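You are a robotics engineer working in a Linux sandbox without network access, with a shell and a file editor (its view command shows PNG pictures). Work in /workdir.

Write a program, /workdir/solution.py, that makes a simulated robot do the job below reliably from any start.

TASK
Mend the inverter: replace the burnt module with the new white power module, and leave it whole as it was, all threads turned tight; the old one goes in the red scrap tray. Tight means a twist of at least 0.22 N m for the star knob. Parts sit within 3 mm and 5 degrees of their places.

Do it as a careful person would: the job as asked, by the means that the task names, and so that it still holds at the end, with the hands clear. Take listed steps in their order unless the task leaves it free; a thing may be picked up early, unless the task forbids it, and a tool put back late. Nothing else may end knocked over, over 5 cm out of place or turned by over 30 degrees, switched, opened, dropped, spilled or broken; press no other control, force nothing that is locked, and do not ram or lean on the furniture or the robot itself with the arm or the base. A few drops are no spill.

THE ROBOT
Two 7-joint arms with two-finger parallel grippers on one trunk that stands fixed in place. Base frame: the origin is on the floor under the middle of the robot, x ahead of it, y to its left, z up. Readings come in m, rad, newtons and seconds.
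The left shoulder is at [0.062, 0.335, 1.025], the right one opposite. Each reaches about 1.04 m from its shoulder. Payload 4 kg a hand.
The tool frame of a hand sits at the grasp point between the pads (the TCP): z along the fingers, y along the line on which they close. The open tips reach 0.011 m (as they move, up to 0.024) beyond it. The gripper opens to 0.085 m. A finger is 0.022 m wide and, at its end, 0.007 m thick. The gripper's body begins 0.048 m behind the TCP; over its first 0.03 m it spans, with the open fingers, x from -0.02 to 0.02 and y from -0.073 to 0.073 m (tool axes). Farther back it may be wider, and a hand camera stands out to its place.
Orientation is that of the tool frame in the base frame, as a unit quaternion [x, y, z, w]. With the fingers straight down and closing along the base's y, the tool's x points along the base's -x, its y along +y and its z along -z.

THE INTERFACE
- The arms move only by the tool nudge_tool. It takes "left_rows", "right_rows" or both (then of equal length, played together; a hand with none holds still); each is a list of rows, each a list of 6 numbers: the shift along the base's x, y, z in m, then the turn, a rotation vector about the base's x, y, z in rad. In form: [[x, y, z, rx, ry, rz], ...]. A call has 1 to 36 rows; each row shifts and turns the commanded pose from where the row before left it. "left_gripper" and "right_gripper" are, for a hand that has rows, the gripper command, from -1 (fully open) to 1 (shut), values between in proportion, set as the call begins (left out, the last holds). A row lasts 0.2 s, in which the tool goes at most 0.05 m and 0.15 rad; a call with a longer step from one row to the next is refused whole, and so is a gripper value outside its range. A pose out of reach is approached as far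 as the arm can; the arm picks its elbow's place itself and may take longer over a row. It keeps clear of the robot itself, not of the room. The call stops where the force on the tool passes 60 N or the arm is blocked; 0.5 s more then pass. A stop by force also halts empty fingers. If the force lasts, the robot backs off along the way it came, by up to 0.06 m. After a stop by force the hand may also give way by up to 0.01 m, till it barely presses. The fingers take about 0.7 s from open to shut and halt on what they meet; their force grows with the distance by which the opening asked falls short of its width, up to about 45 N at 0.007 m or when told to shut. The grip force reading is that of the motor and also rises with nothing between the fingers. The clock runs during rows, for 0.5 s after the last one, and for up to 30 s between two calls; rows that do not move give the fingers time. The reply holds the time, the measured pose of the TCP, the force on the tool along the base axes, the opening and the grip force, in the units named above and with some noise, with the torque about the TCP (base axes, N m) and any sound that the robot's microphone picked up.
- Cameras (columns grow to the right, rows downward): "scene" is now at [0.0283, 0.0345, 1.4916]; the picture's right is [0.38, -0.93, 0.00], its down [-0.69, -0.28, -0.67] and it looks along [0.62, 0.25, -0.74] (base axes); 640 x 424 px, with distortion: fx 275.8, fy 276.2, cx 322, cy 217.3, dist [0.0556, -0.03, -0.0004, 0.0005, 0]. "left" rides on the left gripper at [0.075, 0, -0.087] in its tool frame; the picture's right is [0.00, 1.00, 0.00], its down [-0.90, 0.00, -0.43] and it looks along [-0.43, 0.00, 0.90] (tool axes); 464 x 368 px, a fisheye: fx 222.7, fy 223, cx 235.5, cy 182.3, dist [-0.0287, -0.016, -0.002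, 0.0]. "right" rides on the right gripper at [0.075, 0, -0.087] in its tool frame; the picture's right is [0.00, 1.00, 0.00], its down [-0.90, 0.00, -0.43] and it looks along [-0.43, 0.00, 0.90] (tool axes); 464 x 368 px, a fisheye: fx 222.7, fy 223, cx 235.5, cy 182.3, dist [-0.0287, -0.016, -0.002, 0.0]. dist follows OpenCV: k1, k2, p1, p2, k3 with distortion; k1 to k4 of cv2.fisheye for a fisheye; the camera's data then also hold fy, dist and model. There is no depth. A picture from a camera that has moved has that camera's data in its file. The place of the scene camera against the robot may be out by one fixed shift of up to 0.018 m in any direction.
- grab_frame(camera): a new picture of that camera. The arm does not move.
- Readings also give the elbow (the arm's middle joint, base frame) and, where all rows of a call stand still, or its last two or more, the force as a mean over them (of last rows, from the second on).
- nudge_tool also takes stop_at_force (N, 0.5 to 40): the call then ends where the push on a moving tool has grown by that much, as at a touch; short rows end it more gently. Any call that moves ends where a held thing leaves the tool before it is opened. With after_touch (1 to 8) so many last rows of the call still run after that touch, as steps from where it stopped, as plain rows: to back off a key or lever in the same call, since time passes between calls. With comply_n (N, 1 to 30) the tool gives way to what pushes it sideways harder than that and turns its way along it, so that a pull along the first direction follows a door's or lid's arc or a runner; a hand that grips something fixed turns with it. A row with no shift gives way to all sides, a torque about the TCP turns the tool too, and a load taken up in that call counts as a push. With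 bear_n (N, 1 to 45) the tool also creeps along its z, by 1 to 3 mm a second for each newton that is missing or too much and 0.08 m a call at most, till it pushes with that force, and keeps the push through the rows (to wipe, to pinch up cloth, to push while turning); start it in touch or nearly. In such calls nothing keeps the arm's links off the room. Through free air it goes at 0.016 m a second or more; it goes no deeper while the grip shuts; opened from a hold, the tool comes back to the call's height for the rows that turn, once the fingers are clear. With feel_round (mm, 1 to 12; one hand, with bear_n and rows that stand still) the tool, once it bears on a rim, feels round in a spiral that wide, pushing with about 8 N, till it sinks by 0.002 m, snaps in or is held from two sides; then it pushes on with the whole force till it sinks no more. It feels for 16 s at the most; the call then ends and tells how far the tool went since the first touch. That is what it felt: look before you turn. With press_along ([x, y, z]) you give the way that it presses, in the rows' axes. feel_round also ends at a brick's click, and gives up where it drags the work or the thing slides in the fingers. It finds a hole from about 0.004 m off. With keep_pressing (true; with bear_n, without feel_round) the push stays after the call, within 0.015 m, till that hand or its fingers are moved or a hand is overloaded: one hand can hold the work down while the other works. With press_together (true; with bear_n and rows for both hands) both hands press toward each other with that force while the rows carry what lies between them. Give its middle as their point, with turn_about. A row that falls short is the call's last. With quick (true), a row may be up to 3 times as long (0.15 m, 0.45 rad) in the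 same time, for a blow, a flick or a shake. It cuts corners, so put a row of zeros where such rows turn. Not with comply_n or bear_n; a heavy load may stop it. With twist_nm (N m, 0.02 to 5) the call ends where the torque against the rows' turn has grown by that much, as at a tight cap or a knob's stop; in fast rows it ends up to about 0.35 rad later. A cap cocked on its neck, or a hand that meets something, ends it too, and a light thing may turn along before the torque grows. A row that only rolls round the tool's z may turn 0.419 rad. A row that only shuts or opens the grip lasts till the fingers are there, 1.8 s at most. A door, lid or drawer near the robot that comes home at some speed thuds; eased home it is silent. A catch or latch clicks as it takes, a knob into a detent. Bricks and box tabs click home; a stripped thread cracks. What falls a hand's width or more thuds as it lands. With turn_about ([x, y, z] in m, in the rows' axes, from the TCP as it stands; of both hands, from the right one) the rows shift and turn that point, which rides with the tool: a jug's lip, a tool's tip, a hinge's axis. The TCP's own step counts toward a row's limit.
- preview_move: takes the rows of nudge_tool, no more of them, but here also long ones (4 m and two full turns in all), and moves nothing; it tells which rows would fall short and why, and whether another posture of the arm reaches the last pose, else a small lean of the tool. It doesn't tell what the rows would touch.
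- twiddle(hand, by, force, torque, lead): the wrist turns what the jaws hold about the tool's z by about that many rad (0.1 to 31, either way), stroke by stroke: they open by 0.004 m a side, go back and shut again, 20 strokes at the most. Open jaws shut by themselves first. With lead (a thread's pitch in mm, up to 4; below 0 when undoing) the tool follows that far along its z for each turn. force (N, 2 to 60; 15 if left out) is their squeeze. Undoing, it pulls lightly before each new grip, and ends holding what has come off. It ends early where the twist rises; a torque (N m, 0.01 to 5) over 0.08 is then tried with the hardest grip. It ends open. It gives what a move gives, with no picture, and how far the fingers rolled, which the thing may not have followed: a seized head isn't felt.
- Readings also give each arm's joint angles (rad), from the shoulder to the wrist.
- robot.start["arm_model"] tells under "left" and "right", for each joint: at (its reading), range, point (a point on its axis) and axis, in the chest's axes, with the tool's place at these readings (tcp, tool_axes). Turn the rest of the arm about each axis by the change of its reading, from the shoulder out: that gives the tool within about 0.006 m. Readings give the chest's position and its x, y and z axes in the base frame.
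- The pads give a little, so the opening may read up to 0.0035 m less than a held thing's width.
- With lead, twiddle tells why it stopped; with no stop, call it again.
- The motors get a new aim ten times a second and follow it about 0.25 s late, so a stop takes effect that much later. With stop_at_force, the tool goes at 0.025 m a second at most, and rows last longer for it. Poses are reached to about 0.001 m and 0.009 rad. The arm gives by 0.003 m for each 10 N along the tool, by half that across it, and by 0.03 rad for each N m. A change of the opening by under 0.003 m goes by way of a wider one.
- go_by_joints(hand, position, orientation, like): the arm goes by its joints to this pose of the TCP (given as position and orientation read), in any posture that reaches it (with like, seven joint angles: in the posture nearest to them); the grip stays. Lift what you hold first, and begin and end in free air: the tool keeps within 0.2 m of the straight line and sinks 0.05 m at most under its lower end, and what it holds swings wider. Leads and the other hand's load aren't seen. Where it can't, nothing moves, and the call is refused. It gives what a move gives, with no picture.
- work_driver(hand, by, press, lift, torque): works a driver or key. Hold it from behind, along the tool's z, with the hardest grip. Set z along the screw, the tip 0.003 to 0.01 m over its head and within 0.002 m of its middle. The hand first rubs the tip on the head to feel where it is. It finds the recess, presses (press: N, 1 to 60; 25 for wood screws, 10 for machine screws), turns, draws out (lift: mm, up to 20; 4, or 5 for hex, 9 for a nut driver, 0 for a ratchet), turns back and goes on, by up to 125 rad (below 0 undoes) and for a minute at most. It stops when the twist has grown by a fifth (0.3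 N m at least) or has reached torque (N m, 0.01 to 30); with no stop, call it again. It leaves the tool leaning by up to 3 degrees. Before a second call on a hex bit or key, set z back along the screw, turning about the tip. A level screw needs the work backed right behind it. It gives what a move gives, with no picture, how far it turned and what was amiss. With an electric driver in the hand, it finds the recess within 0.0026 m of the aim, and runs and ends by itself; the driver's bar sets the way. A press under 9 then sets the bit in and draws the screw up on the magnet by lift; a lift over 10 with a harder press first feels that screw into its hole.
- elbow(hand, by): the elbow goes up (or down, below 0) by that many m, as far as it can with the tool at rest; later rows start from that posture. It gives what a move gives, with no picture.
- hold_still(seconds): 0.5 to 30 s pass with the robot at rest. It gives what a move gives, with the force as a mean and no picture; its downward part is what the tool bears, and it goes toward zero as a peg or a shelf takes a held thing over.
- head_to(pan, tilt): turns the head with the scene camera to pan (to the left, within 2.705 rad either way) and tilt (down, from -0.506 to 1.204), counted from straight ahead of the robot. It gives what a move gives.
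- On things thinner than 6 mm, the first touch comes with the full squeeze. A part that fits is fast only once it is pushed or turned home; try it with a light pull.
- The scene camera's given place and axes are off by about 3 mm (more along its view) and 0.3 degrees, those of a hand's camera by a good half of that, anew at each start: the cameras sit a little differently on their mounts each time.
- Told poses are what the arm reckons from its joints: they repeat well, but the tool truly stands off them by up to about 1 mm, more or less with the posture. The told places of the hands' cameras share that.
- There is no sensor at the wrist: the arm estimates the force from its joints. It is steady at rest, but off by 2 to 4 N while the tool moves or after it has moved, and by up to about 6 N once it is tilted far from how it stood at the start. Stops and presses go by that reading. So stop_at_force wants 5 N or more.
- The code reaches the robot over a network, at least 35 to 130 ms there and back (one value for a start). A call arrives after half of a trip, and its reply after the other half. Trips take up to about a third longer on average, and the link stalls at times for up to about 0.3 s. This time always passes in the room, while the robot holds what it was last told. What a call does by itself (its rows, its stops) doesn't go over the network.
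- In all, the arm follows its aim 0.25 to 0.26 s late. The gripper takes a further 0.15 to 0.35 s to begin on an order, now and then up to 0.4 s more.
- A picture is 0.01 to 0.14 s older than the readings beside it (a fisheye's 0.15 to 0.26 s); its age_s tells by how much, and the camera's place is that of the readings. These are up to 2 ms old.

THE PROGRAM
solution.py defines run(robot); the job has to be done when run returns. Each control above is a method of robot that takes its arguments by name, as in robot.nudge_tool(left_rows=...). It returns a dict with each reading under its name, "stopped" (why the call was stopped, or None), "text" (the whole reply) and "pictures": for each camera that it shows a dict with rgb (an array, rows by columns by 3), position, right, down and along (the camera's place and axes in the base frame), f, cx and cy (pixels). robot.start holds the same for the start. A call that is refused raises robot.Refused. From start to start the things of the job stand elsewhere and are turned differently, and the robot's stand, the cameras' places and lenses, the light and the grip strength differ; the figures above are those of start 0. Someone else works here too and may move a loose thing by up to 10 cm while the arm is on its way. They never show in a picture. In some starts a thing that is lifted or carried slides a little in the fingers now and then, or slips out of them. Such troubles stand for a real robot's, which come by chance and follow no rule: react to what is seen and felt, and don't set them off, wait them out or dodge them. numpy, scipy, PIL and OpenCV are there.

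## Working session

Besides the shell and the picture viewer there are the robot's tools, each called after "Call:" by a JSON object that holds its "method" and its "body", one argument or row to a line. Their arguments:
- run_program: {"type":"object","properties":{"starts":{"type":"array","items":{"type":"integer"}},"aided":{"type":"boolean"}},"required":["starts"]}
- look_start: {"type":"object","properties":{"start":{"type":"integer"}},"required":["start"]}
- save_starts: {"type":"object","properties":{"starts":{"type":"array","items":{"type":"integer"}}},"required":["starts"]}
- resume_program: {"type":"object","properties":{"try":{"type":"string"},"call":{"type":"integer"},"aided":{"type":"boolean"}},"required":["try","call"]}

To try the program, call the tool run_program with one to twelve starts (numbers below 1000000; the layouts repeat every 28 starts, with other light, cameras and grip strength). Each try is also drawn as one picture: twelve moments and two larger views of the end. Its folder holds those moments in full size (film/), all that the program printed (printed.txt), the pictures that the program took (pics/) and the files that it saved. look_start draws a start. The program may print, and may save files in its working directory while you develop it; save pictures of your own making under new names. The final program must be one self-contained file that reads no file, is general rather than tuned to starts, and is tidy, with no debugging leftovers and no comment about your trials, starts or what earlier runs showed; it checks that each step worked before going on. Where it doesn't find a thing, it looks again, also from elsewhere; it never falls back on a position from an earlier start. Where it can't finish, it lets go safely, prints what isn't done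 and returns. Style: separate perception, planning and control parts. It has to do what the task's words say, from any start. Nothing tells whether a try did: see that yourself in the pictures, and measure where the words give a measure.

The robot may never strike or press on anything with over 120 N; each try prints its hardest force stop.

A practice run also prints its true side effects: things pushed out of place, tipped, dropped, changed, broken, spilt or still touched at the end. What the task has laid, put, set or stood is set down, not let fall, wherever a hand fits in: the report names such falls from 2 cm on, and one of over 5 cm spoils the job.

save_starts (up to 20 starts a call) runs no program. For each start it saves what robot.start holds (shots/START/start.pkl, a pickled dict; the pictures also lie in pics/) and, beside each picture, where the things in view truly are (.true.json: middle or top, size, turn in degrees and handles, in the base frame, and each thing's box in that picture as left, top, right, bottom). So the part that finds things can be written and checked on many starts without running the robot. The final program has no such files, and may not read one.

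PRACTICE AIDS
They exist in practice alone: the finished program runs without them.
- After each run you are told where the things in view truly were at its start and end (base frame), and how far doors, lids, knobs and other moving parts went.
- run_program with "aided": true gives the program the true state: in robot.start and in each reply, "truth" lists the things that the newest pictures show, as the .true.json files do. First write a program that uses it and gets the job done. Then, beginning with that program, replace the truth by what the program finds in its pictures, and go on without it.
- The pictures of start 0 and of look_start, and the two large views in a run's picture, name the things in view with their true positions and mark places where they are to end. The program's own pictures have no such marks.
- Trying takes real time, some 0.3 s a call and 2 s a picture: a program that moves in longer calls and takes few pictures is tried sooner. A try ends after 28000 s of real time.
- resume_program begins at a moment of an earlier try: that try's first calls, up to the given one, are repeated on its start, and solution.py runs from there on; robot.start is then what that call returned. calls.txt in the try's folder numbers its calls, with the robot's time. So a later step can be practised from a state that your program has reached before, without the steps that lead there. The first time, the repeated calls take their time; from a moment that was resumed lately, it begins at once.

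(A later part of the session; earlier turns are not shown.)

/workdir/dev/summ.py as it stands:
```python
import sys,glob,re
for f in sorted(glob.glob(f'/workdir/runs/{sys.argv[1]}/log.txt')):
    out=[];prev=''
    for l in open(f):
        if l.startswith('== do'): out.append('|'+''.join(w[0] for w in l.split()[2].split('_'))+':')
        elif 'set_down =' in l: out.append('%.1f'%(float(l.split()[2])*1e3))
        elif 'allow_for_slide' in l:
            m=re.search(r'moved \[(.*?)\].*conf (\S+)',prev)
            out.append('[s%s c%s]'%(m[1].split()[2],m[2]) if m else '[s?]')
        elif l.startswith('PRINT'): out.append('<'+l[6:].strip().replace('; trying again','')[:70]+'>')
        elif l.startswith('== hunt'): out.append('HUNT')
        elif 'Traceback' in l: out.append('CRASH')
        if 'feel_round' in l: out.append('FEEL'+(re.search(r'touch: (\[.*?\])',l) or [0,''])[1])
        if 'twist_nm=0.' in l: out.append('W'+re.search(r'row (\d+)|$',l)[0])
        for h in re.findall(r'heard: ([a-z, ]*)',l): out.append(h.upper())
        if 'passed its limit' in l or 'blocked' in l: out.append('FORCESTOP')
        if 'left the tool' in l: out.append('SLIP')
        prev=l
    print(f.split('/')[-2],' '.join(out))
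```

```bash
cd /workdir && python3 dev/summ.py '017*' | cut -c1-700; echo; cat runs/017_start8/log.txt | cut -c1-230 | head -170
```

```text
017_start10 |s: |tog: POP 14.0 14.1 13.9 13.8 13.9 <Stopped: there is no room on the bench for the guard. Not done: take o> 13.9 13.8 13.8 13.8 13.6
017_start11 |s: |tog: POP -0.3 |tok: 3.6 |tob: 0.2 |fbm: |sbm: -0.0 |fnm: [s0.8 c0.43] 0.9 |fb: HUNT CRASH [s?]
017_start12 |s: |tog: POP 0.1 |tok: 1.5 |tob: -0.0 |fbm: |sbm: 0.1 |fnm: [s-0.4 c0.58] 4.4 FEEL[-0.0022, -0.0017, -0.0047] |fb: [s0.3 c0.98] 0.1 |fk: [s0.4 c0.94] 0.0 |tk: Wrow 7 <tighten knob: it is not tight yet> Wrow 7 <tighten knob: it is not tight yet> Wrow 3 <tighten knob: it is not tight yet> Wrow 3 <tighten knob: it is not tight yet> Wrow 3 <tighten knob: it is not tight yet> <Stopped: it went wrong too often. Not done: tighten knob, fit guard>
017_start13 |s: HUNT |tog: POP -0.1 |tok: 3.8 |tob: -0.4 |fbm: |sbm: -0.1 |fnm: [s0.3 c0.54] 0.5 |fb: HUNT CRASH [s?]
017_start14 |s: |tog: POP -0.1 |tok: 1.3 |tob: 0.0 |fbm: |sbm: 0.1 |fnm: [s1.9 c0.50] 1.8 |fb: [s0.2 c0.85] 0.2 |fk: [s0.3 c0.77] 0.3 |tk: Wrow 2 <tighten knob: it is not tight yet> Wrow 3 <tighten knob: it is not tight yet> Wrow 3 <tighten knob: it is not tight yet> Wrow 3 <tighten knob: it is not tight yet> Wrow 3 <tighten knob: it is not tight yet> <Stopped: it went wrong too often. Not done: tighten knob, fit guard>
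017_start15 |s: |tog: POP -0.0 |tok: 0.7 |tob: 0.3 |fbm: |sbm: -0.1 |fnm: [s1.6 c0.52] 1.4 |fb: [s0.2 c1.00] 0.1 |fk: [s0.4 c0.91] 0.2 <fit knob: it did not run down its thread> HUNT CRASH [s?]
017_start16 |s: HUNT |tog: POP -0.2 |tok: 0.6 |tob: 0.2 |fbm: |sbm: 0.0 |fnm: [s0.6 c0.58] 5.2 FEEL[0.0001, 0.0001, -0.0042] |fb: [s-0.4 c1.00] -0.2 |fk: [s-0. c0.74] -0.4 <fit knob: it did not run down its thread> HUNT CRASH [s?]
017_start17 |s: |tog: POP -0.1 |tok: 2.0 |tob: 0.0 |fbm: |sbm: 0.3 |fnm: HUNT [s0.9 c0.64] 1.0 |fb: [s0.3 c0.98] 0.2 |fk: [s0.1 c0.89] -0.4 <fit knob: it did not run down its thread> HUNT CRASH [s?]
017_start26 |s: |tog: POP -0.3 |tok: 1.1 |tob: 0.3 |fbm: |sbm: 0.1 |fnm: [s-3.5 c0.44] -0.3 |fb: [s0.7 c0.92] 0.5 |fk: [s0.3 c0.90] 0.2 <fit knob: it did not run down its thread> HUNT CRASH [s?]
017_start4 |s: HUNT |tog: POP -0.1 |tok: 1.5 |tob: -0.0 |fbm: |sbm: -0.2 |fnm: [s0.1 c0.52] 5.1 FEEL[-0.0023, -0.0008, -0.0046] |fb: [s-0.3 c1.00] -0.2 |fk: [s0.3 c0.86] 0.2 <fit knob: it did not run down its thread> HUNT CRASH [s?]
017_start6 |s: |tog: POP -0.2 |tok: 1.9 |tob: -0.2 |fbm: |sbm: -0.3 |fnm: [s1.5 c0.56] 1.4 |fb: [s3.3 c0.90] 3.4 |fk: <fit knob: the fingers did not close on it> HUNT [s0.1 c0.94] -0.2 <fit knob: it did not run down its thread> HUNT CRASH [s?]
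017_start8 |s: |tog: POP -0.4 |tok: 2.0 |tob: 0.0 |fbm: |sbm: -0.2 |fnm: [s0.5 c0.56] 0.6 |fb: [s0.2 c1.00] 0.2 |fk: [s0.6 c0.89] 0.4 |tk: Wrow 9 <tighten knob: it is not tight yet> Wrow 3 <tighten knob: it is not tight yet> Wrow 3 <tighten knob: it is not tight yet> Wrow 3 <tighten knob: it is not tight yet> Wrow 3 <tighten knob: it is not tight yet> <Stopped: it went wrong too often. Not done: tighten knob, fit guard>

== do survey
1 t2 nudge_tool right_rows=8x sum [ -42.1 -284.9  -22.5] 0.0 -> [ 473.1  430.5 1044.2] yaw -0.1 tilt 0.0 w 0.0852 F [-0.7, -0.7, -0.5] Tz -0.06 j7 -2.667  
2 t3 nudge_tool left_rows=1x sum [0. 0. 0.] 0.0 left_gripper=-1.0 -> [ 473.1  430.6 1044.2] yaw -0.1 tilt 0.0 w 0.0852 F [-0.6, -0.7, -0.8] Tz -0.06 j7 -2.667  
3 PIC white [0.665, 0.321] 0.783 y-90.0 t0; white [0.537, 0.192] 0.74 y61.0 t0; blue [0.665, 0.285] 0.805 y-90.0 t0; orange [0.665, 0.285] 0.783 y-90.0 t0; burnt [0.665, 0.249] 0.783 y-90.0 t0; finned [0.665, 0.285] 0.74 y-90.0 t0
      search guard [670.  287.2 789.4] yaw 89.5 tilt 0.0 moved [  12.6  -16.5  109.4   -0.     0.  1561.4] vis 1.00 conf 0.80 ref 0.00 
      search guard [669.9 287.2 789.4] yaw 89.4 tilt 0.0 moved [  51.6    0.1   59.4   -0.     0.  1561. ] vis 1.00 conf 0.80 ref 0.00 
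      search guard [669.6 287.  789.7] yaw 89.5 tilt 0.0 moved [  90.4   16.6    9.7   -0.     0.  1561.3] vis 1.00 conf 0.80 ref 0.00 
      search guard [669.5 287.  789.9] yaw 89.4 tilt 0.0 moved [ 129.3   33.1  -40.1   -0.     0.  1560.9] vis 1.00 conf 0.80 ref 0.00 
      search guard [669.3 286.8 790.1] yaw 89.4 tilt 0.0 moved [ 168.1   49.7  -89.9   -0.     0.  1560.9] vis 1.00 conf 0.80 ref 0.00 
4 t9 go_by_joints hand=left position=[0.58 0.25 1.02] like=[ 0.2  0.8  0.4  1.1 -0.3  1.3 -1.4] orientation=[ 0.71  0.71 -0.    0.  ] -> [ 577.7  246.8 1020.1] yaw -90.2 tilt 0.3 w 0.0852 F [1.9, -0.3, 0.3] Tz -0.05 j7 -1.552  
5 PIC white [0.665, 0.321] 0.783 y-90.0 t0; white [0.537, 0.192] 0.74 y61.0 t0; blue [0.665, 0.285] 0.805 y-90.0 t0; orange [0.665, 0.285] 0.783 y-90.0 t0; burnt [0.665, 0.249] 0.783 y-90.0 t0; finned [0.665, 0.285] 0.74 y-90.0 t0
      search guard [662.9 284.8 781.1] yaw 89.9 tilt 0.0 moved [-6.6 -2.1 -8.7  0.   0.   8.7] vis 1.00 conf 0.99 ref 0.00 
6 t13 nudge_tool left_rows=13x sum [85.2 38.   0. ] 84.4 -> [ 662.4  286.7 1019.7] yaw -5.6 tilt 0.1 w 0.0852 F [-1.7, -3.4, 0.6] Tz -0.14 j7 -2.859  
7 t16 nudge_tool left_rows=13x sum [  0.2  -0.9 -58.8] -0.1 stop_at_force=15 -> [662.7 284.9 960.7] yaw -5.7 tilt 0.1 w 0.0852 F [-1.3, -0.6, 2.1] Tz -0.04 j7 -2.812  
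8 PIC white [0.665, 0.321] 0.783 y-90.0 t0; white [0.537, 0.192] 0.74 y61.0 t0; blue [0.665, 0.285] 0.805 y-90.0 t0; orange [0.665, 0.285] 0.783 y-90.0 t0; burnt [0.665, 0.249] 0.783 y-90.0 t0; finned [0.665, 0.285] 0.74 y-90.0 t0
9 t22 nudge_tool left_rows=24x sum [ 0.1 -0.   0.2] -171.9 -> [662.2 285.2 961.2] yaw -177.4 tilt 0.4 w 0.0852 F [-0.2, -2.1, 0.5] Tz -0.11 j7 -0.082  
10 PIC white [0.665, 0.321] 0.783 y-90.0 t0; white [0.537, 0.192] 0.74 y61.0 t0; blue [0.665, 0.285] 0.805 y-90.0 t0; orange [0.665, 0.285] 0.783 y-90.0 t0; burnt [0.665, 0.249] 0.783 y-90.0 t0; finned [0.665, 0.285] 0.74 y-90.0 t
11 t25 nudge_tool left_rows=13x sum [ 0.3 -0.2  0. ] 87.5 -> [662.7 284.9 961.1] yaw -89.7 tilt 0.2 w 0.0852 F [0.5, -1.8, 1.2] Tz -0.01 j7 -1.48  
12 PIC white [0.665, 0.321] 0.783 y-90.0 t0; white [0.537, 0.192] 0.74 y61.0 t0; blue [0.665, 0.285] 0.805 y-90.0 t0; orange [0.665, 0.285] 0.783 y-90.0 t0; burnt [0.665, 0.249] 0.783 y-90.0 t0; finned [0.665, 0.285] 0.74 y-90.0 t
13 t26 nudge_tool left_rows=3x sum [ 0.1 -0.   0. ] -0.1 -> [662.8 285.2 961.3] yaw -89.8 tilt 0.2 w 0.0852 F [0.2, -1.6, 1.2] Tz 0.0 j7 -1.478  
14 t30 nudge_tool left_rows=16x sum [  0.   -0.2 -70.1] -0.1 stop_at_force=15 -> [662.5 285.3 890.7] yaw -89.8 tilt 0.4 w 0.0852 F [0.6, -0.9, 1.7] Tz -0.1 j7 -1.433  
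15 PIC white [0.665, 0.321] 0.783 y-90.0 t0; white [0.537, 0.192] 0.74 y61.0 t0; blue [0.665, 0.285] 0.805 y-90.0 t0; orange [0.665, 0.285] 0.783 y-90.0 t0; burnt [0.665, 0.249] 0.783 y-90.0 t0; finned [0.665, 0.285] 0.74 y-90.0 t
      search guard [663.5 284.  781.3] yaw -90.0 tilt 0.0 moved [ 0.7 -0.8  0.2 -0.  -0.   0.7] vis 1.00 conf 0.99 ref 0.00 
      calibrate guard [665.5 283.9 782. ] yaw -90.2 tilt 0.0 moved [ 2.  -0.1  0.7 -0.  -0.  -2.6] vis 1.00 conf 0.97 ref 0.00 [ 0.0007  0.0011 -0.0005 -0.0072 -0.0039  0.0026]
      search scrap tray [721.2 106.1 739. ] yaw 90.0 tilt 0.0 moved [   55.6  -177.8    -0.      0.      0.  -3138.9] vis 1.00 conf 0.84 ref 0.04 
      search new module [536.5 191.  739. ] yaw -28.8 tilt 0.0 moved [-129.   -93.    -0.    -0.     0.  1071.5] vis 1.00 conf 0.86 ref 0.04 
== do take_off_guard
== close_on guard
16 t38 nudge_tool left_rows=1x sum [0. 0. 0.] 0.0 left_gripper=-1.0 -> [662.6 285.3 890.9] yaw -89.8 tilt 0.4 w 0.0852 F [0.4, -0.8, 1.5] Tz -0.04 j7 -1.433  
17 t40 nudge_tool left_rows=3x sum [ 2.9 -1.1  3.9] -0.3 -> [665.  283.6 894.8] yaw -90.3 tilt 0.4 w 0.0852 F [1.0, -1.4, 0.8] Tz -0.03 j7 -1.431  
18 PIC white [0.665, 0.321] 0.783 y-90.0 t0; white [0.537, 0.192] 0.74 y61.0 t0; blue [0.665, 0.285] 0.805 y-90.0 t0; orange [0.665, 0.285] 0.783 y-90.0 t0; burnt [0.665, 0.249] 0.783 y-90.0 t0; finned [0.665, 0.285] 0.74 y-90.0 t
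      fit_pose guard [665.5 284.3 782. ] yaw -90.2 tilt 0.0 moved [-0.1  0.4 -0.  -0.  -0.   0.1] vis 1.00 conf 1.00 ref 0.00 
19 t41 nudge_tool left_rows=1x sum [0. 0. 0.] 0.0 left_gripper=-0.65 -> [665.7 284.2 894.3] yaw -90.3 tilt 0.2 w 0.0704 F [0.7, -1.7, -0.1] Tz -0.07 j7 -1.435  
20 t43 nudge_tool left_rows=3x sum [0.2 0.6 0. ] 0.1 -> [665.7 284.3 894.3] yaw -90.3 tilt 0.2 w 0.0704 F [0.8, -1.6, 0.1] Tz -0.04 j7 -1.435  
21 t44 nudge_tool left_rows=5x sum [ -0.1   0.  -19.7] 0.1 stop_at_force=15 -> [664.8 284.6 874.9] yaw -90.3 tilt 0.2 w 0.0704 F [2.1, -2.3, -0.4] Tz 0.05 j7 -1.426  
22 t47 nudge_tool left_rows=9x sum [  0.3  -0.1 -35. ] 0.1 stop_at_force=10 -> [665.6 284.8 839.6] yaw -90.3 tilt 0.0 w 0.0704 F [0.4, -2.4, 1.3] Tz 0.1 j7 -1.414  
23 t49 nudge_tool left_rows=1x sum [0. 0. 0.] 0.0 left_gripper=1 -> [665.2 284.6 840.3] yaw -89.9 tilt 0.0 w 0.0456 F [-0.9, 0.1, 1.3] Tz -0.08 j7 -1.421  
24 PIC white [0.665, 0.321] 0.783 y-90.0 t0; white [0.537, 0.192] 0.74 y61.0 t0; blue [0.665, 0.285] 0.805 y-90.0 t0; orange [0.665, 0.285] 0.783 y-90.0 t0; burnt [0.665, 0.249] 0.783 y-90.0 t0; finned [0.665, 0.285] 0.74 y-90.0 t
      fit_pose guard [665.5 284.3 782. ] yaw -90.2 tilt 0.0 moved [ 0.1 -0.  -0.  -0.  -0.   0. ] vis 0.50 conf 1.00 ref 0.00 
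25 t51 nudge_tool left_rows=5x sum [ 0.  0. 20.] 0.0 stop_at_force=20 -> [665.7 283.9 859.7] yaw -89.9 tilt 0.0 w 0.0456 F [-1.6, -1.8, -0.3] Tz -0.23 j7 -1.429  ['heard: pop']
== park
26 t54 nudge_tool left_rows=13x sum [  0.1 244.9  50. ] 0.3 -> [665.6 529.  910. ] yaw -89.9 tilt 0.0 w 0.0456 F [-0.1, -0.6, 0.3] Tz -0.07 j7 -1.084  
27 t59 nudge_tool left_rows=19x sum [ -0.    0.1 -87.6] -0.0 stop_at_force=15 -> [666.1 529.7 821.4] yaw -89.9 tilt 0.0 w 0.0456 F [-1.1, -0.8, -0.3] Tz -0.06 j7 -1.056  
28 t61 nudge_tool left_rows=10x sum [ -0.3  -0.2 -36.5] -0.0 stop_at_force=7.0 -> [666.3 528.6 797. ] yaw -90.0 tilt 0.0 w 0.0456 F [-1.6, -0.6, 1.0] Tz 0.05 j7 -1.049 stopped in row 10: TOUCH 
29 t62 nudge_tool left_rows=3x sum [  0.    0.  -11.7] 0.0 stop_at_force=7.0 -> [666.2 529.  796.9] yaw -89.9 tilt 0.0 w 0.0456 F [-1.2, -1.1, 0.2] Tz -0.08 j7 -1.051 stopped in row 3: TOUCH 
      set_down = -0.00040002665903525816 
30 t64 nudge_tool left_rows=1x sum [0. 0. 0.] 0.0 left_gripper=-0.65 -> [666.  528.9 797. ] yaw -89.9 tilt 0.0 w 0.0707 F [-1.1, -0.6, -0.2] Tz -0.09 j7 -1.051  
31 t66 nudge_tool left_rows=7x sum [ 0.  0. 30.] 0.0 -> [665.6 529.8 827.3] yaw -89.9 tilt 0.2 w 0.0707 F [-1.0, 1.0, -1.9] Tz -0.21 j7 -1.058  
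== do take_off_knob
== close_on knob
32 t67 nudge_tool left_rows=1x sum [0. 0. 0.] 0.0 left_gripper=-1.0 -> [666.  528.9 826.9] yaw -89.9 tilt 0.0 w 0.0852 F [-0.4, 1.6, -1.6] Tz -0.09 j7 -1.059  
33 t71 nudge_tool left_rows=15x sum [  -0.2 -299.9   72.1] -0.3 -> [665.4 229.  898.5] yaw -89.9 tilt 0.0 w 0.0852 F [1.9, -2.0, 0.8] Tz -0.09 j7 -1.548  
34 PIC white [0.665, 0.321] 0.783 y-90.0 t0; white [0.537, 0.192] 0.74 y61.0 t0; blue [0.665, 0.285] 0.805 y-90.0 t0; star [0.665, 0.285] 0.815 y-90.0 t0; orange [0.666, 0.529] 0.74 y-90.0 t0; burnt [0.665, 0.249] 0.783 y-90.0 t0;
      fit_pose heat sink [665.7 284.2 739. ] yaw -90.1 tilt 0.0 moved [ 0.2 -0.1  0.  -0.  -0.   1.8] vis 0.67 conf 0.98 ref 0.01 
      fit_pose knob [665.7 284.5 814. ] yaw -90.2 tilt 0.0 moved [ 0.   0.2  0.   0.  -0.  -1.9] vis 1.00 conf 0.73 ref 0.17 
      fit_pose knob [665.7 284.3 814. ] yaw -89.5 tilt 0.0 moved [   0.     0.1    0.     0.    -0.  -252.7] vis 1.00 conf 0.73 ref 0.16 
      fit_pose knob [665.5 284.4 814. ] yaw -56.8 tilt 0.0 moved [-0.1  0.2  0.   0.  -0.  57.8] vis 1.00 conf 0.20 ref 0.42 
      fit_pose knob [665.7 284.4 814. ] yaw -31.3 tilt 0.0 moved [  0.    0.1   0.   -0.   -0.  240.1] vis 1.00 conf 0.67 ref 0.22 
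35 t73 nudge_tool left_rows=1x sum [0. 0. 0.] 0.0 left_gripper=-0.27 -> [665.4 229.2 899.1] yaw -89.9 tilt 0.0 w 0.0544 F [1.7, -1.9, 0.5] Tz -0.06 j7 -1.548  
36 t74 nudge_tool left_rows=4x sum [ 0.4 55.2  0. ] 0.5 -> [665.9 284.6 899.1] yaw -89.5 tilt 0.2 w 0.0544 F [0.2, -3.6, 0.2] Tz 0.0 j7 -1.461  
37 t77 nudge_tool left_rows=6x sum [ -0.1  -0.1 -20.4] -0.0 stop_at_force=15 -> [666.  284.5 878.5] yaw -89.5 tilt 0.2 w 0.0544 F [0.8, -0.8, -0.4] Tz 0.05 j7 -1.456  
38 t79 nudge_tool left_rows=9x sum [ -0.1  -0.1 -35. ] -0.0 stop_at_force=10 -> [665.1 284.4 843.3] yaw -89.5 tilt 0.1 w 0.0544 F [-0.3, -2.6, -0.6] Tz 0.0 j7 -1.443  
39 t82 nudge_tool left_rows=1x sum [0. 0. 0.] 0.0 left_gripper=1 -> [665.3 283.9 842.9] yaw -89.6 tilt 0.3 w 0.032 F [0.0, -1.8, -0.2] Tz -0.16 j7 -1.443  
40 t88 nudge_tool left_rows=30x sum [0. 0. 0.] 28.6 bear_n=15 twist_nm=1.0 -> [665.7 284.2 843. ] yaw -61.4 tilt 0.6 w 0.032 F [-5.1, -2.8, 13.9] Tz -0.1 j7 -1.871  
41 t163 twiddle hand=left by=-31 lead=-1.25 force=15 -> [665.4 284.4 845.6] yaw -0.9 tilt 0.7 w 0.0476 F [0.8, -1.0, -0.5] Tz -0.08 j7 -2.831  ['fingers rolled: -13.614', 'strokes: 5']
42 t235 twiddle hand=left by=-31 lead=-1.25 force=15 -> [665.3 284.7 849.4] yaw -1.1 tilt 0.5 w 0.0476 F [1.1, -1.4, 0.4] Tz -0.08 j7 -2.834  ['fingers rolled: -12.566', 'strokes: 5']
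43 t304 twiddle hand=left by=-31 lead=-1.25 force=15 -> [665.3 284.7 857. ] yaw -1.3 tilt 0.3 w 0.032 F [1.8, -1.6, -1.1] Tz -0.15 j7 -2.834 it has come off its thread and is still held ['fingers rolled: -12.566', 'strokes: 5', 's
44 t305 nudge_tool left_rows=1x sum [0. 0. 0.] 0.0 left_gripper=1 -> [665.3 284.7 856.8] yaw -1.3 tilt 0.4 w 0.032 F [1.6, -1.9, -1.3] Tz -0.17 j7 -2.834  
45 t306 nudge_tool left_rows=5x sum [ 0.  0. 20.] 0.0 stop_at_force=20 -> [665.6 284.4 877.4] yaw -1.3 tilt 0.4 w 0.032 F [1.8, -1.3, -0.4] Tz -0.09 j7 -2.847  
== park
46 t309 nudge_tool left_rows=9x sum [ -74.3 -195.6    0. ] -0.0 -> [590.9  88.7 877.1] yaw -1.1 tilt 0.2 w 0.032 F [0.8, -1.9, -0.3] Tz -0.04 j7 -3.058  
47 t313 nudge_tool left_rows=18x sum [  0.    0.2 -84.2] -0.1 stop_at_force=15 -> [591.8  89.2 792.3] yaw -1.1 tilt 0.2 w 0.032 F [1.4, -1.3, -1.2] Tz -0.09 j7 -3.004  
48 t315 nudge_tool left_rows=10x sum [ -0.4  -0.1 -36.7] -0.1 stop_at_force=7.0 -> [591.3  89.  769.9] yaw -1.1 tilt 0.2 w 0.032 F [1.8, -0.5, 0.3] Tz -0.1 j7 -2.99 stopped in row 9: TOUCH 
49 t316 nudge_tool left_rows=4x sum [  0.   0. -14.] 0.0 stop_at_force=7.0 -> [592.   88.8 769.9] yaw -1.3 tilt 0.2 w 0.032 F [1.0, -1.1, 0.0] Tz -0.08 j7 -2.991 stopped in row 3: TOUCH 
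      set_down = 0.0020023432749202257 
50 t318 nudge_tool left_rows=1x sum [0. 0. 0.] 0.0 left_gripper=-0.27 -> [590.6  89.1 769.9] yaw -1.3 tilt 0.2 w 0.0544 F [1.0, -0.7, -0.1] Tz -0.04 j7 -2.99  
51 t320 nudge_tool left_rows=7x sum [ 0.  0. 30.] 0.0 -> [591.5  89.4 800.8] yaw -1.3 tilt 0.3 w 0.0544 F [0.7, -2.3, 1.2] Tz -0.13 j7 -3.011  
== do take_off_bar
== close_on clamp bar
52 t321 nudge_tool left_rows=1x sum [0. 0. 0.] 0.0 left_gripper=-1.0 -> [591.6  89.4 799.7] yaw -1.3 tilt 0.3 w 0.0852 F [0.8, -2.0, 1.0] Tz -0.13 j7 -3.011  
53 t325 nudge_tool left_rows=18x sum [ 74.6 140.2  99.1] -88.8 -> [666.1 229.9 898.5] yaw -90.0 tilt 0.4 w 0.0852 F [-1.0, -2.5, 0.0] Tz -0.06 j7 -1.45  
54 PIC white [0.665, 0.321] 0.783 y-90.0 t0; white [0.537, 0.192] 0.74 y61.0 t0; blue [0.665, 0.285] 0.805 y-90.0 t0; star [0.59, 0.09] 0.74 y0.0 t0; orange [0.666, 0.529] 0.74 y-90.0 t0; burnt [0.665, 0.249] 0.783 y-90.0 t0; finn
      fit_pose heat sink [665.7 283.7 739. ] yaw -90.1 tilt 0.0 moved [ 0.  -0.5 -0.  -0.   0.   0.1] vis 0.69 conf 0.97 ref 0.03 
      fit_pose clamp bar [665.6 283.7 804. ] yaw -90.2 tilt 0.0 moved [-0.1 -0.   0.  -0.  -0.  -1.5] vis 1.00 conf 0.92 ref 0.02 
55 t327 nudge_tool left_rows=1x sum [0. 0. 0.] 0.0 left_gripper=0.06 -> [666.  229.7 898.9] yaw -89.9 tilt 0.1 w 0.0405 F [-1.3, -2.0, -0.6] Tz -0.09 j7 -1.452  
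56 t328 nudge_tool left_rows=4x sum [-0.3 54.1  0. ] -0.1 -> [664.8 283.8 898.8] yaw -90.2 tilt 0.3 w 0.0405 F [0.1, -0.4, 0.5] Tz -0.1 j7 -1.339  
57 t330 nudge_tool left_rows=8x sum [  0.4  -0.  -32.4] 0.0 stop_at_force=15 -> [665.7 284.2 866.7] yaw -90.2 tilt 0.2 w 0.0405 F [0.0, -0.8, 1.6] Tz 0.0 j7 -1.325  
58 t333 nudge_tool left_rows=9x sum [ -0.1  -0.2 -35.2] 0.0 stop_at_force=10 -> [665.4 283.5 831.4] yaw -90.2 tilt 0.2 w 0.0405 F [0.4, -1.7, 0.4] Tz -0.14 j7 -1.309  
59 t334 nudge_tool left_rows=1x sum [0. 0. 0.] 0.0 left_gripper=1 -> [665.6 283.6 831.7] yaw -90.2 tilt 0.4 w 0.0201 F [0.8, -1.9, -0.7] Tz -0.03 j7 -1.316  
60 PIC white [0.665, 0.321] 0.783 y-90.0 t0; white [0.537, 0.192] 0.74 y61.0 t0; blue [0.665, 0.285] 0.805 y-90.0 t0; orange [0.666, 0.529] 0.74 y-90.0 t0; burnt [0.665, 0.249] 0.783 y-90.0 t0; finned [0.665, 0.285] 0.74 y-90.0 t0
      fit_pose clamp bar [665.6 283.4 804. ] yaw -90.3 tilt 0.0 moved [ 0.  -0.3  0.   0.   0.  -1.7] vis 0.64 conf 0.97 ref 0.00 
61 t336 nudge_tool left_rows=5x sum [ 0.  0. 20.] 0.0 stop_at_force=20 -> [665.6 283.5 852.4] yaw -90.2 tilt 0.4 w 0.0201 F [1.0, -1.9, -0.8] Tz -0.1 j7 -1.326  
== park
62 t338 nudge_tool left_rows=7x sum [-120.    50.4   15. ] -0.0 -> [545.5 334.6 866.6] yaw -90.2 tilt 0.4 w 0.0201 F [0.5, -2.3, -1.0] Tz -0.11 j7 -1.162  
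63 t342 nudge_tool left_rows=16x sum [  0.1  -0.2 -74.8] -0.0 stop_at_force=15 -> [546.2 333.7 791.4] yaw -90.2 tilt 0.4 w 0.0201 F [0.4, -1.4, 0.7] Tz -0.08 j7 -1.08  
64 t344 nudge_tool left_rows=10x sum [ -0.3   0.2 -36.9] -0.0 stop_at_force=7.0 -> [545.4 334.3 766.7] yaw -90.2 tilt 0.3 w 0.0201 F [-0.5, -3.0, 0.7] Tz 0.0 j7 -1.056 stopped in row 9: TOUCH 
65 t346 nudge_tool left_rows=4x sum [  0.   0. -12.] 0.0 stop_at_force=7.0 -> [545.4 334.1 766.7] yaw -90.2 tilt 0.3 w 0.0201 F [-0.6, -3.2, 1.1] Tz -0.13 j7 -1.056 stopped in row 3: TOUCH 
      set_down = 3.2605421374995447e-07 
66 t347 nudge_tool left_rows=1x sum [0. 0. 0.] 0.0 left_gripper=0.06 -> [545.4 334.2 766.7] yaw -90.2 tilt 0.3 w 0.0405 F [-0.3, -2.7, 0.7] Tz -0.07 j7 -1.056  
67 t349 nudge_tool left_rows=7x sum [ 0.  0. 30.] 0.0 -> [545.2 334.1 797.3] yaw -90.2 tilt 0.3 w 0.0405 F [-1.0, -3.2, 0.0] Tz -0.09 j7 -1.086  
== do find_burnt_module
68 t351 nudge_tool left_rows=1x sum [0. 0. 0.] 0.0 left_gripper=-1.0 -> [545.2 334.  796.8] yaw -90.2 tilt 0.3 w 0.0848 F [-0.6, -3.2, 0.5] Tz -0.14 j7 -1.086  
69 t354 nudge_tool left_rows=13x sum [ 120.  -105.4  102.3] 0.1 -> [665.5 228.6 899.3] yaw -90.2 tilt 0.4 w 0.0848 F [0.7, -0.9, 0.8] Tz -0.07 j7 -1.452  
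70 PIC white [0.665, 0.321] 0.783 y-90.0 t0; white [0.537, 0.192] 0.74 y61.0 t0; blue [0.545, 0.335] 0.74 y-90.0 t0; star [0.59, 0.09] 0.74 y0.0 t0; orange [0.666, 0.529] 0.74 y-90.0 t0; burnt [0.665, 0.249] 0.783 y-90.0 t0; finne
      fit_pose heat sink [665.8 283.6 739. ] yaw -90.2 tilt 0.0 moved [ 0.1 -0.1 -0.  -0.  -0.  -2.6] vis 0.74 conf 0.95 ref 0.03 
== do scrap_burnt_module
== close_on burnt module
71 t355 nudge_tool left_rows=1x sum [0. 0. 0.] 0.0 left_gripper=-1.0 -> [665.3 228.6 899.4] yaw -90.2 tilt 0.3 w 0.0848 F [0.3, -0.9, 0.7] Tz -0.03 j7 -1.45  
72 t356 nudge_tool left_rows=3x sum [ 0.1 -0.   0. ] -0.1 -> [665.2 228.8 899.2] yaw -90.2 tilt 0.2 w 0.0848 F [0.3, -1.6, 0.4] Tz -0.12 j7 -1.445  
73 PIC white [0.665, 0.321] 0.783 y-90.0 t0; white [0.537, 0.192] 0.74 y61.0 t0; blue [0.545, 0.335] 0.74 y-90.0 t0; star [0.59, 0.09] 0.74 y0.0 t0; orange [0.666, 0.529] 0.74 y-90.0 t0; burnt [0.665, 0.249] 0.783 y-90.0 t0; finne
      fit_pose heat sink [665.9 283.9 739. ] yaw -90.1 tilt 0.0 moved [ 0.   0.3  0.  -0.  -0.   1.2] vis 0.74 conf 0.98 ref 0.02 
      fit_pose burnt module [665.5 248.  782. ] yaw -0.2 tilt 0.0 moved [-0.3  0.1  0.  -0.  -0.  -1. ] vis 0.82 conf 0.40 ref 0.22 
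74 t358 nudge_tool left_rows=1x sum [0. 0. 0.] 0.0 left_gripper=-0.55 -> [665.3 228.8 899.4] yaw -90.2 tilt 0.2 w 0.066 F [0.2, -1.6, 0.3] Tz -0.12 j7 -1.445  
75 t359 nudge_tool left_rows=3x sum [ 0.1 19.3  0. ] -0.0 -> [665.8 248.2 899.6] yaw -90.2 tilt 0.3 w 0.066 F [-0.6, -3.3, 1.0] Tz -0.08 j7 -1.412  
76 t362 nudge_tool left_rows=12x sum [ -0.2  -0.1 -51.3] -0.0 stop_at_force=15 -> [665.2 247.3 847.4] yaw -90.1 tilt 0.3 w 0.066 F [0.3, -1.1, 1.1] Tz 0.1 j7 -1.384  
77 t365 nudge_tool left_rows=9x sum [  0.1   0.4 -34.6] -0.1 stop_at_force=10 -> [665.3 247.6 813.3] yaw -90.1 tilt 0.3 w 0.066 F [1.0, -0.5, 1.0] Tz 0.01 j7 -1.37  
78 t366 nudge_tool left_rows=1x sum [0. 0. 0.] 0.0 left_gripper=1 -> [665.8 248.5 813.7] yaw -90.2 tilt 0.1 w 0.05 F [0.4, -0.5, 0.6] Tz -0.07 j7 -1.363  
79 PIC white [0.665, 0.321] 0.783 y-90.0 t0; white [0.537, 0.192] 0.74 y61.0 t0; blue [0.545, 0.335] 0.74 y-90.0 t0; star [0.59, 0.09] 0.74 y0.0 t0; orange [0.666, 0.529] 0.74 y-90.0 t0; burnt [0.666, 0.249] 0.783 y-90.0 t0; finne
      fit_pose burnt module [662.8 247.5 782. ] yaw -0.6 tilt 0.0 moved [-2.7 -0.6  0.  -0.  -0.  -6.2] vis 0.64 conf 0.46 ref 0.00 
80 t368 nudge_tool left_rows=5x sum [ 0.  0. 20.] 0.0 stop_at_force=20 -> [665.3 248.1 833.8] yaw -90.2 tilt 0.1 w 0.05 F [-1.0, -1.4, -0.6] Tz -0.17 j7 -1.374  
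81 t371 nudge_tool left_rows=10x sum [  55.7 -191.5   21.6] 0.2 -> [722.   56.1 854.8] yaw -90.0 tilt 1.5 w 0.05 F [0.7, -1.7, -1.2] Tz -0.07 j7 -1.843  
82 PIC white [0.665, 0.321] 0.783 y-90.0 t0; white [0.537, 0.192] 0.74 y61.0 t0; blue [0.545, 0.335] 0.74 y-90.0 t0; star [0.59, 0.09] 0.74 y0.0 t0; orange [0.666, 0.529] 0.74 y-90.0 t0; burnt [0.722, 0.056] 0.823 y-90.0 t1; red [
      fit_pose scrap tray [721.2 105.5 739. ] yaw 89.9 tilt 0.0 moved [ 0.  -0.6 -0.  -0.  -0.  -1.2] vis 1.00 conf 0.91 ref 0.02 
83 t373 nudge_tool left_rows=4x sum [-0.4 49.6  0. ] -0.1 -> [720.7 106.1 854.8] yaw -90.1 tilt 0.2 w 0.05 F [2.5, -2.4, -0.6] Tz 0.09 j7 -1.738  
84 t376 nudge_tool left_rows=13x sum [  0.2  -0.1 -55.1] 0.0 stop_at_force=15 -> [721.3 105.6 799.3] yaw -90.1 tilt 0.2 w 0.05 F [1.2, -0.5, -1.1] Tz -0.07 j7 -1.703  
85 t378 nudge_tool left_rows=10x sum [ -0.1   0.2 -36.8] 0.0 stop_at_force=7.0 -> [721.8 105.7 774.5] yaw -90.1 tilt 0.2 w 0.05 F [-0.3, -1.2, 0.9] Tz 0.02 j7 -1.696 stopped in row 10: TOUCH 
86 t380 nudge_tool left_rows=3x sum [  0.    0.  -11.8] 0.0 stop_at_force=7.0 -> [721.8 105.8 774.5] yaw -90.1 tilt 0.2 w 0.05 F [0.7, -1.5, 1.1] Tz 0.09 j7 -1.696 stopped in row 3: TOUCH 
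      set_down = -0.00019948231725918156 
87 t381 nudge_tool left_rows=1x sum [0. 0. 0.] 0.0 left_gripper=-0.55 -> [721.7 105.8 774.5] yaw -90.1 tilt 0.2 w 0.066 F [0.4, -1.5, 0.3] Tz 0.02 j7 -1.696  
88 t383 nudge_tool left_rows=7x sum [ 0.  0. 30.] 0.0 -> [721.5 105.7 805.2] yaw -90.1 tilt 0.1 w 0.066 F [-0.4, -1.9, -0.2] Tz -0.1 j7 -1.707  
== do fit_new_module
== close_on new module
89 t384 nudge_tool left_rows=1x sum [0. 0. 0.] 0.0 left_gripper=-1.0 -> [721.5 105.7 805. ] yaw -90.1 tilt 0.1 w 0.0852 F [-0.4, -2.2, 0.0] Tz -0.08 j7 -1.707  
90 t387 nudge_tool left_rows=10x sum [-184.7   85.    20.6] -28.7 -> [536.4 190.5 824.8] yaw -118.9 tilt 0.3 w 0.0852 F [1.7, -2.0, 0.6] Tz -0.02 j7 -0.976  
91 PIC white [0.665, 0.321] 0.783 y-90.0 t0; white [0.537, 0.192] 0.74 y61.0 t0; blue [0.545, 0.335] 0.74 y-90.0 t0; star [0.59, 0.09] 0.74 y0.0 t0; orange [0.666, 0.529] 0.74 y-90.0 t0; burnt [0.723, 0.106] 0.744 y-90.0 t0; finne
      fit_pose new module [536.8 191.2 739. ] yaw -28.9 tilt 0.0 moved [ 0.3  0.2  0.  -0.   0.  -1.3] vis 1.00 conf 0.92 ref 0.00 
92 t389 nudge_tool left_rows=1x sum [0. 0. 0.] 0.0 left_gripper=-0.55 -> [536.4 190.3 825.2] yaw -118.9 tilt 0.3 w 0.066 F [1.2, -1.1, 0.7] Tz -0.05 j7 -0.977  
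93 t390 nudge_tool left_rows=3x sum [0.3 0.4 0. ] -0.0 -> [536.4 190.3 825.2] yaw -118.9 tilt 0.3 w 0.066 F [1.4, -1.4, 0.9] Tz -0.02 j7 -0.977  
94 t392 nudge_tool left_rows=5x sum [  0.2   0.4 -20. ] 0.0 stop_at_force=15 -> [536.5 191.4 804.8] yaw -118.9 tilt 0.4 w 0.066 F [1.2, -1.3, 0.8] Tz -0.06 j7 -0.97  
95 t394 nudge_tool left_rows=9x sum [  0.1  -0.1 -34.8] 0.0 stop_at_force=10 -> [537.1 191.1 769.9] yaw -118.9 tilt 0.2 w 0.066 F [0.1, -1.2, 2.2] Tz -0.17 j7 -0.935  
96 t396 nudge_tool left_rows=1x sum [0. 0. 0.] 0.0 left_gripper=1 -> [537.  191.3 770.2] yaw -118.9 tilt 0.2 w 0.05 F [0.3, -1.4, 2.3] Tz -0.14 j7 -0.935  
97 PIC white [0.665, 0.321] 0.783 y-90.0 t0; white [0.537, 0.191] 0.74 y61.0 t0; blue [0.545, 0.335] 0.74 y-90.0 t0; orange [0.666, 0.529] 0.74 y-90.0 t0; burnt [0.723, 0.106] 0.744 y-90.0 t0; finned [0.665, 0.285] 0.74 y-90.0 t0;
      fit_pose new module [536.9 191.  739. ] yaw -28.6 tilt 0.0 moved [ 0.1 -0.2  0.  -0.   0.   4.3] vis 0.69 conf 0.90 ref 0.02 
98 t398 nudge_tool left_rows=5x sum [ 0.  0. 20.] 0.0 stop_at_force=20 -> [536.9 191.2 790.1] yaw -118.9 tilt 0.2 w 0.05 F [-0.4, -1.8, -0.8] Tz -0.16 j7 -0.953  
== fit_in
99 t401 nudge_tool left_rows=12x sum [128.9  37.8 108.9] 28.7 -> [665.6 229.7 899. ] yaw -90.2 tilt 0.3 w 0.05 F [0.3, -1.8, -0.9] Tz -0.07 j7 -1.445  
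100 PIC white [0.665, 0.321] 0.783 y-90.0 t0; white [0.665, 0.23] 0.869 y90.0 t0; blue [0.545, 0.335] 0.74 y-90.0 t0; orange [0.666, 0.529] 0.74 y-90.0 t0; burnt [0.723, 0.106] 0.744 y-90.0 t0; finned [0.665, 0.285] 0.74 y-90.0 t0
      fit_pose heat sink [665.3 283.7 739. ] yaw -90.2 tilt 0.0 moved [-0.6 -0.2 -0.  -0.  -0.  -1.1] vis 0.77 conf 0.97 ref 0.02 
      fit_pose new module [665.4 229.3 868.3] yaw 0.1 tilt 0.5 moved [-0.   0.   0.5 -0.  -0.  -0. ] vis 0.69 conf 0.56 ref 0.02 
      allow_for_slide = None [-0.4 -0.  30.7] yaw 89.7 tilt 0.2
101 t403 nudge_tool left_rows=3x sum [-0.6 18.7  0. ] -0.4 -> [665.6 248.1 898.8] yaw -90.3 tilt 0.3 w 0.05 F [0.5, -2.7, 0.1] Tz -0.01 j7 -1.407  
102 t406 nudge_tool left_rows=14x sum [ -0.3  -0.  -63.7] -0.1 stop_at_force=15 -> [665.1 248.2 835.6] yaw -90.3 tilt 0.3 w 0.05 F [0.5, -2.3, 0.1] Tz 0.02 j7 -1.363  
103 t408 nudge_tool left_rows=4x sum [ -0.   -0.1 -10.2] -0.1 stop_at_force=15 -> [665.1 247.8 824.9] yaw -90.6 tilt 0.3 w 0.05 F [2.0, -2.3, -0.7] Tz -0.03 j7 -1.358  
104 t410 nudge_tool left_rows=7x sum [ -0.    0.1 -24.3] 0.1 stop_at_force=7.0 -> [665.1 248.  813.3] yaw -90.5 tilt 0.1 w 0.05 F [1.9, -1.9, 0.0] Tz 0.05 j7 -1.353 stopped in row 6: TOUCH 
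105 t411 nudge_tool left_rows=4x sum [  0.    0.  -12.6] 0.0 stop_at_force=7.0 -> [665.1 248.1 813.3] yaw -90.6 tilt 0.3 w 0.05 F [2.1, -1.7, 0.2] Tz -0.04 j7 -1.353 stopped in row 3: TOUCH 
      set_down = 0.0005641880935668524 
106 t412 nudge_tool left_rows=1x sum [0. 0. 0.] 0.0 left_gripper=-0.55 -> [665.  248.1 813.3] yaw -90.6 tilt 0.1 w 0.066 F [2.3, -2.1, -0.5] Tz -0.05 j7 -1.353  
107 t414 nudge_tool left_rows=7x sum [ 0.  0. 30.] 0.0 -> [665.2 248.3 843.5] yaw -90.6 tilt 0.3 w 0.066 F [-0.7, -1.9, -1.5] Tz -0.12 j7 -1.368  
== verify new module
108 t415 nudge_tool left_rows=1x sum [0. 0. 0.] 0.0 left_gripper=-1.0 -> [665.2 248.3 843.4] yaw -90.6 tilt 0.3 w 0.0852 F [-0.5, -1.7, -1.2] Tz -0.13 j7 -1.368  
109 t417 nudge_tool left_rows=5x sum [  0.  -19.3  55.7] 0.3 -> [664.9 228.8 898.9] yaw -90.2 tilt 0.2 w 0.0852 F [1.8, -0.6, 0.4] Tz -0.04 j7 -1.44  
110 PIC white [0.665, 0.321] 0.783 y-90.0 t0; white [0.665, 0.248] 0.783 y90.0 t0; blue [0.545, 0.335] 0.74 y-90.0 t0; star [0.59, 0.09] 0.74 y0.0 t0; orange [0.666, 0.529] 0.74 y-90.0 t0; burnt [0.723, 0.106] 0.744 y-90.0 t0; fin
      fit_pose heat sink [665.9 283.8 739. ] yaw -90.1 tilt 0.0 moved [ 0.6  0.1 -0.  -0.  -0.   1.1] vis 0.79 conf 0.93 ref 0.05 
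      fit_pose new module [665.5 247.7 782. ] yaw -0.8 tilt 0.0 moved [ -0.2  -0.1   0.   -0.    0.  -11. ] vis 0.82 conf 0.20 ref 0.00 
== do fit_bar
== close_on clamp bar
111 t418 nudge_tool left_rows=1x sum [0. 0. 0.] 0.0 left_gripper=-1.0 -> [664.9 228.9 898.9] yaw -90.2 tilt 0.2 w 0.0852 F [1.6, -0.7, 0.4] Tz -0.06 j7 -1.44  
112 t420 nudge_tool left_rows=8x sum [-119.7  105.1    0. ] -0.1 -> [544.7 333.9 899.1] yaw -90.2 tilt 0.0 w 0.0852 F [1.7, -2.4, 2.3] Tz -0.04 j7 -1.187  
113 t424 nudge_tool left_rows=17x sum [  0.3  -0.  -77.7] -0.0 stop_at_force=15 -> [545.2 334.1 820.3] yaw -90.1 tilt 0.1 w 0.0852 F [0.6, -2.2, 1.9] Tz 0.05 j7 -1.103  
114 PIC white [0.665, 0.321] 0.783 y-90.0 t0; white [0.665, 0.248] 0.783 y90.0 t0; blue [0.545, 0.335] 0.74 y-90.0 t0; orange [0.666, 0.529] 0.74 y-90.0 t0; burnt [0.723, 0.106] 0.744 y-90.0 t0; finned [0.665, 0.285] 0.74 y-90.0 t
```

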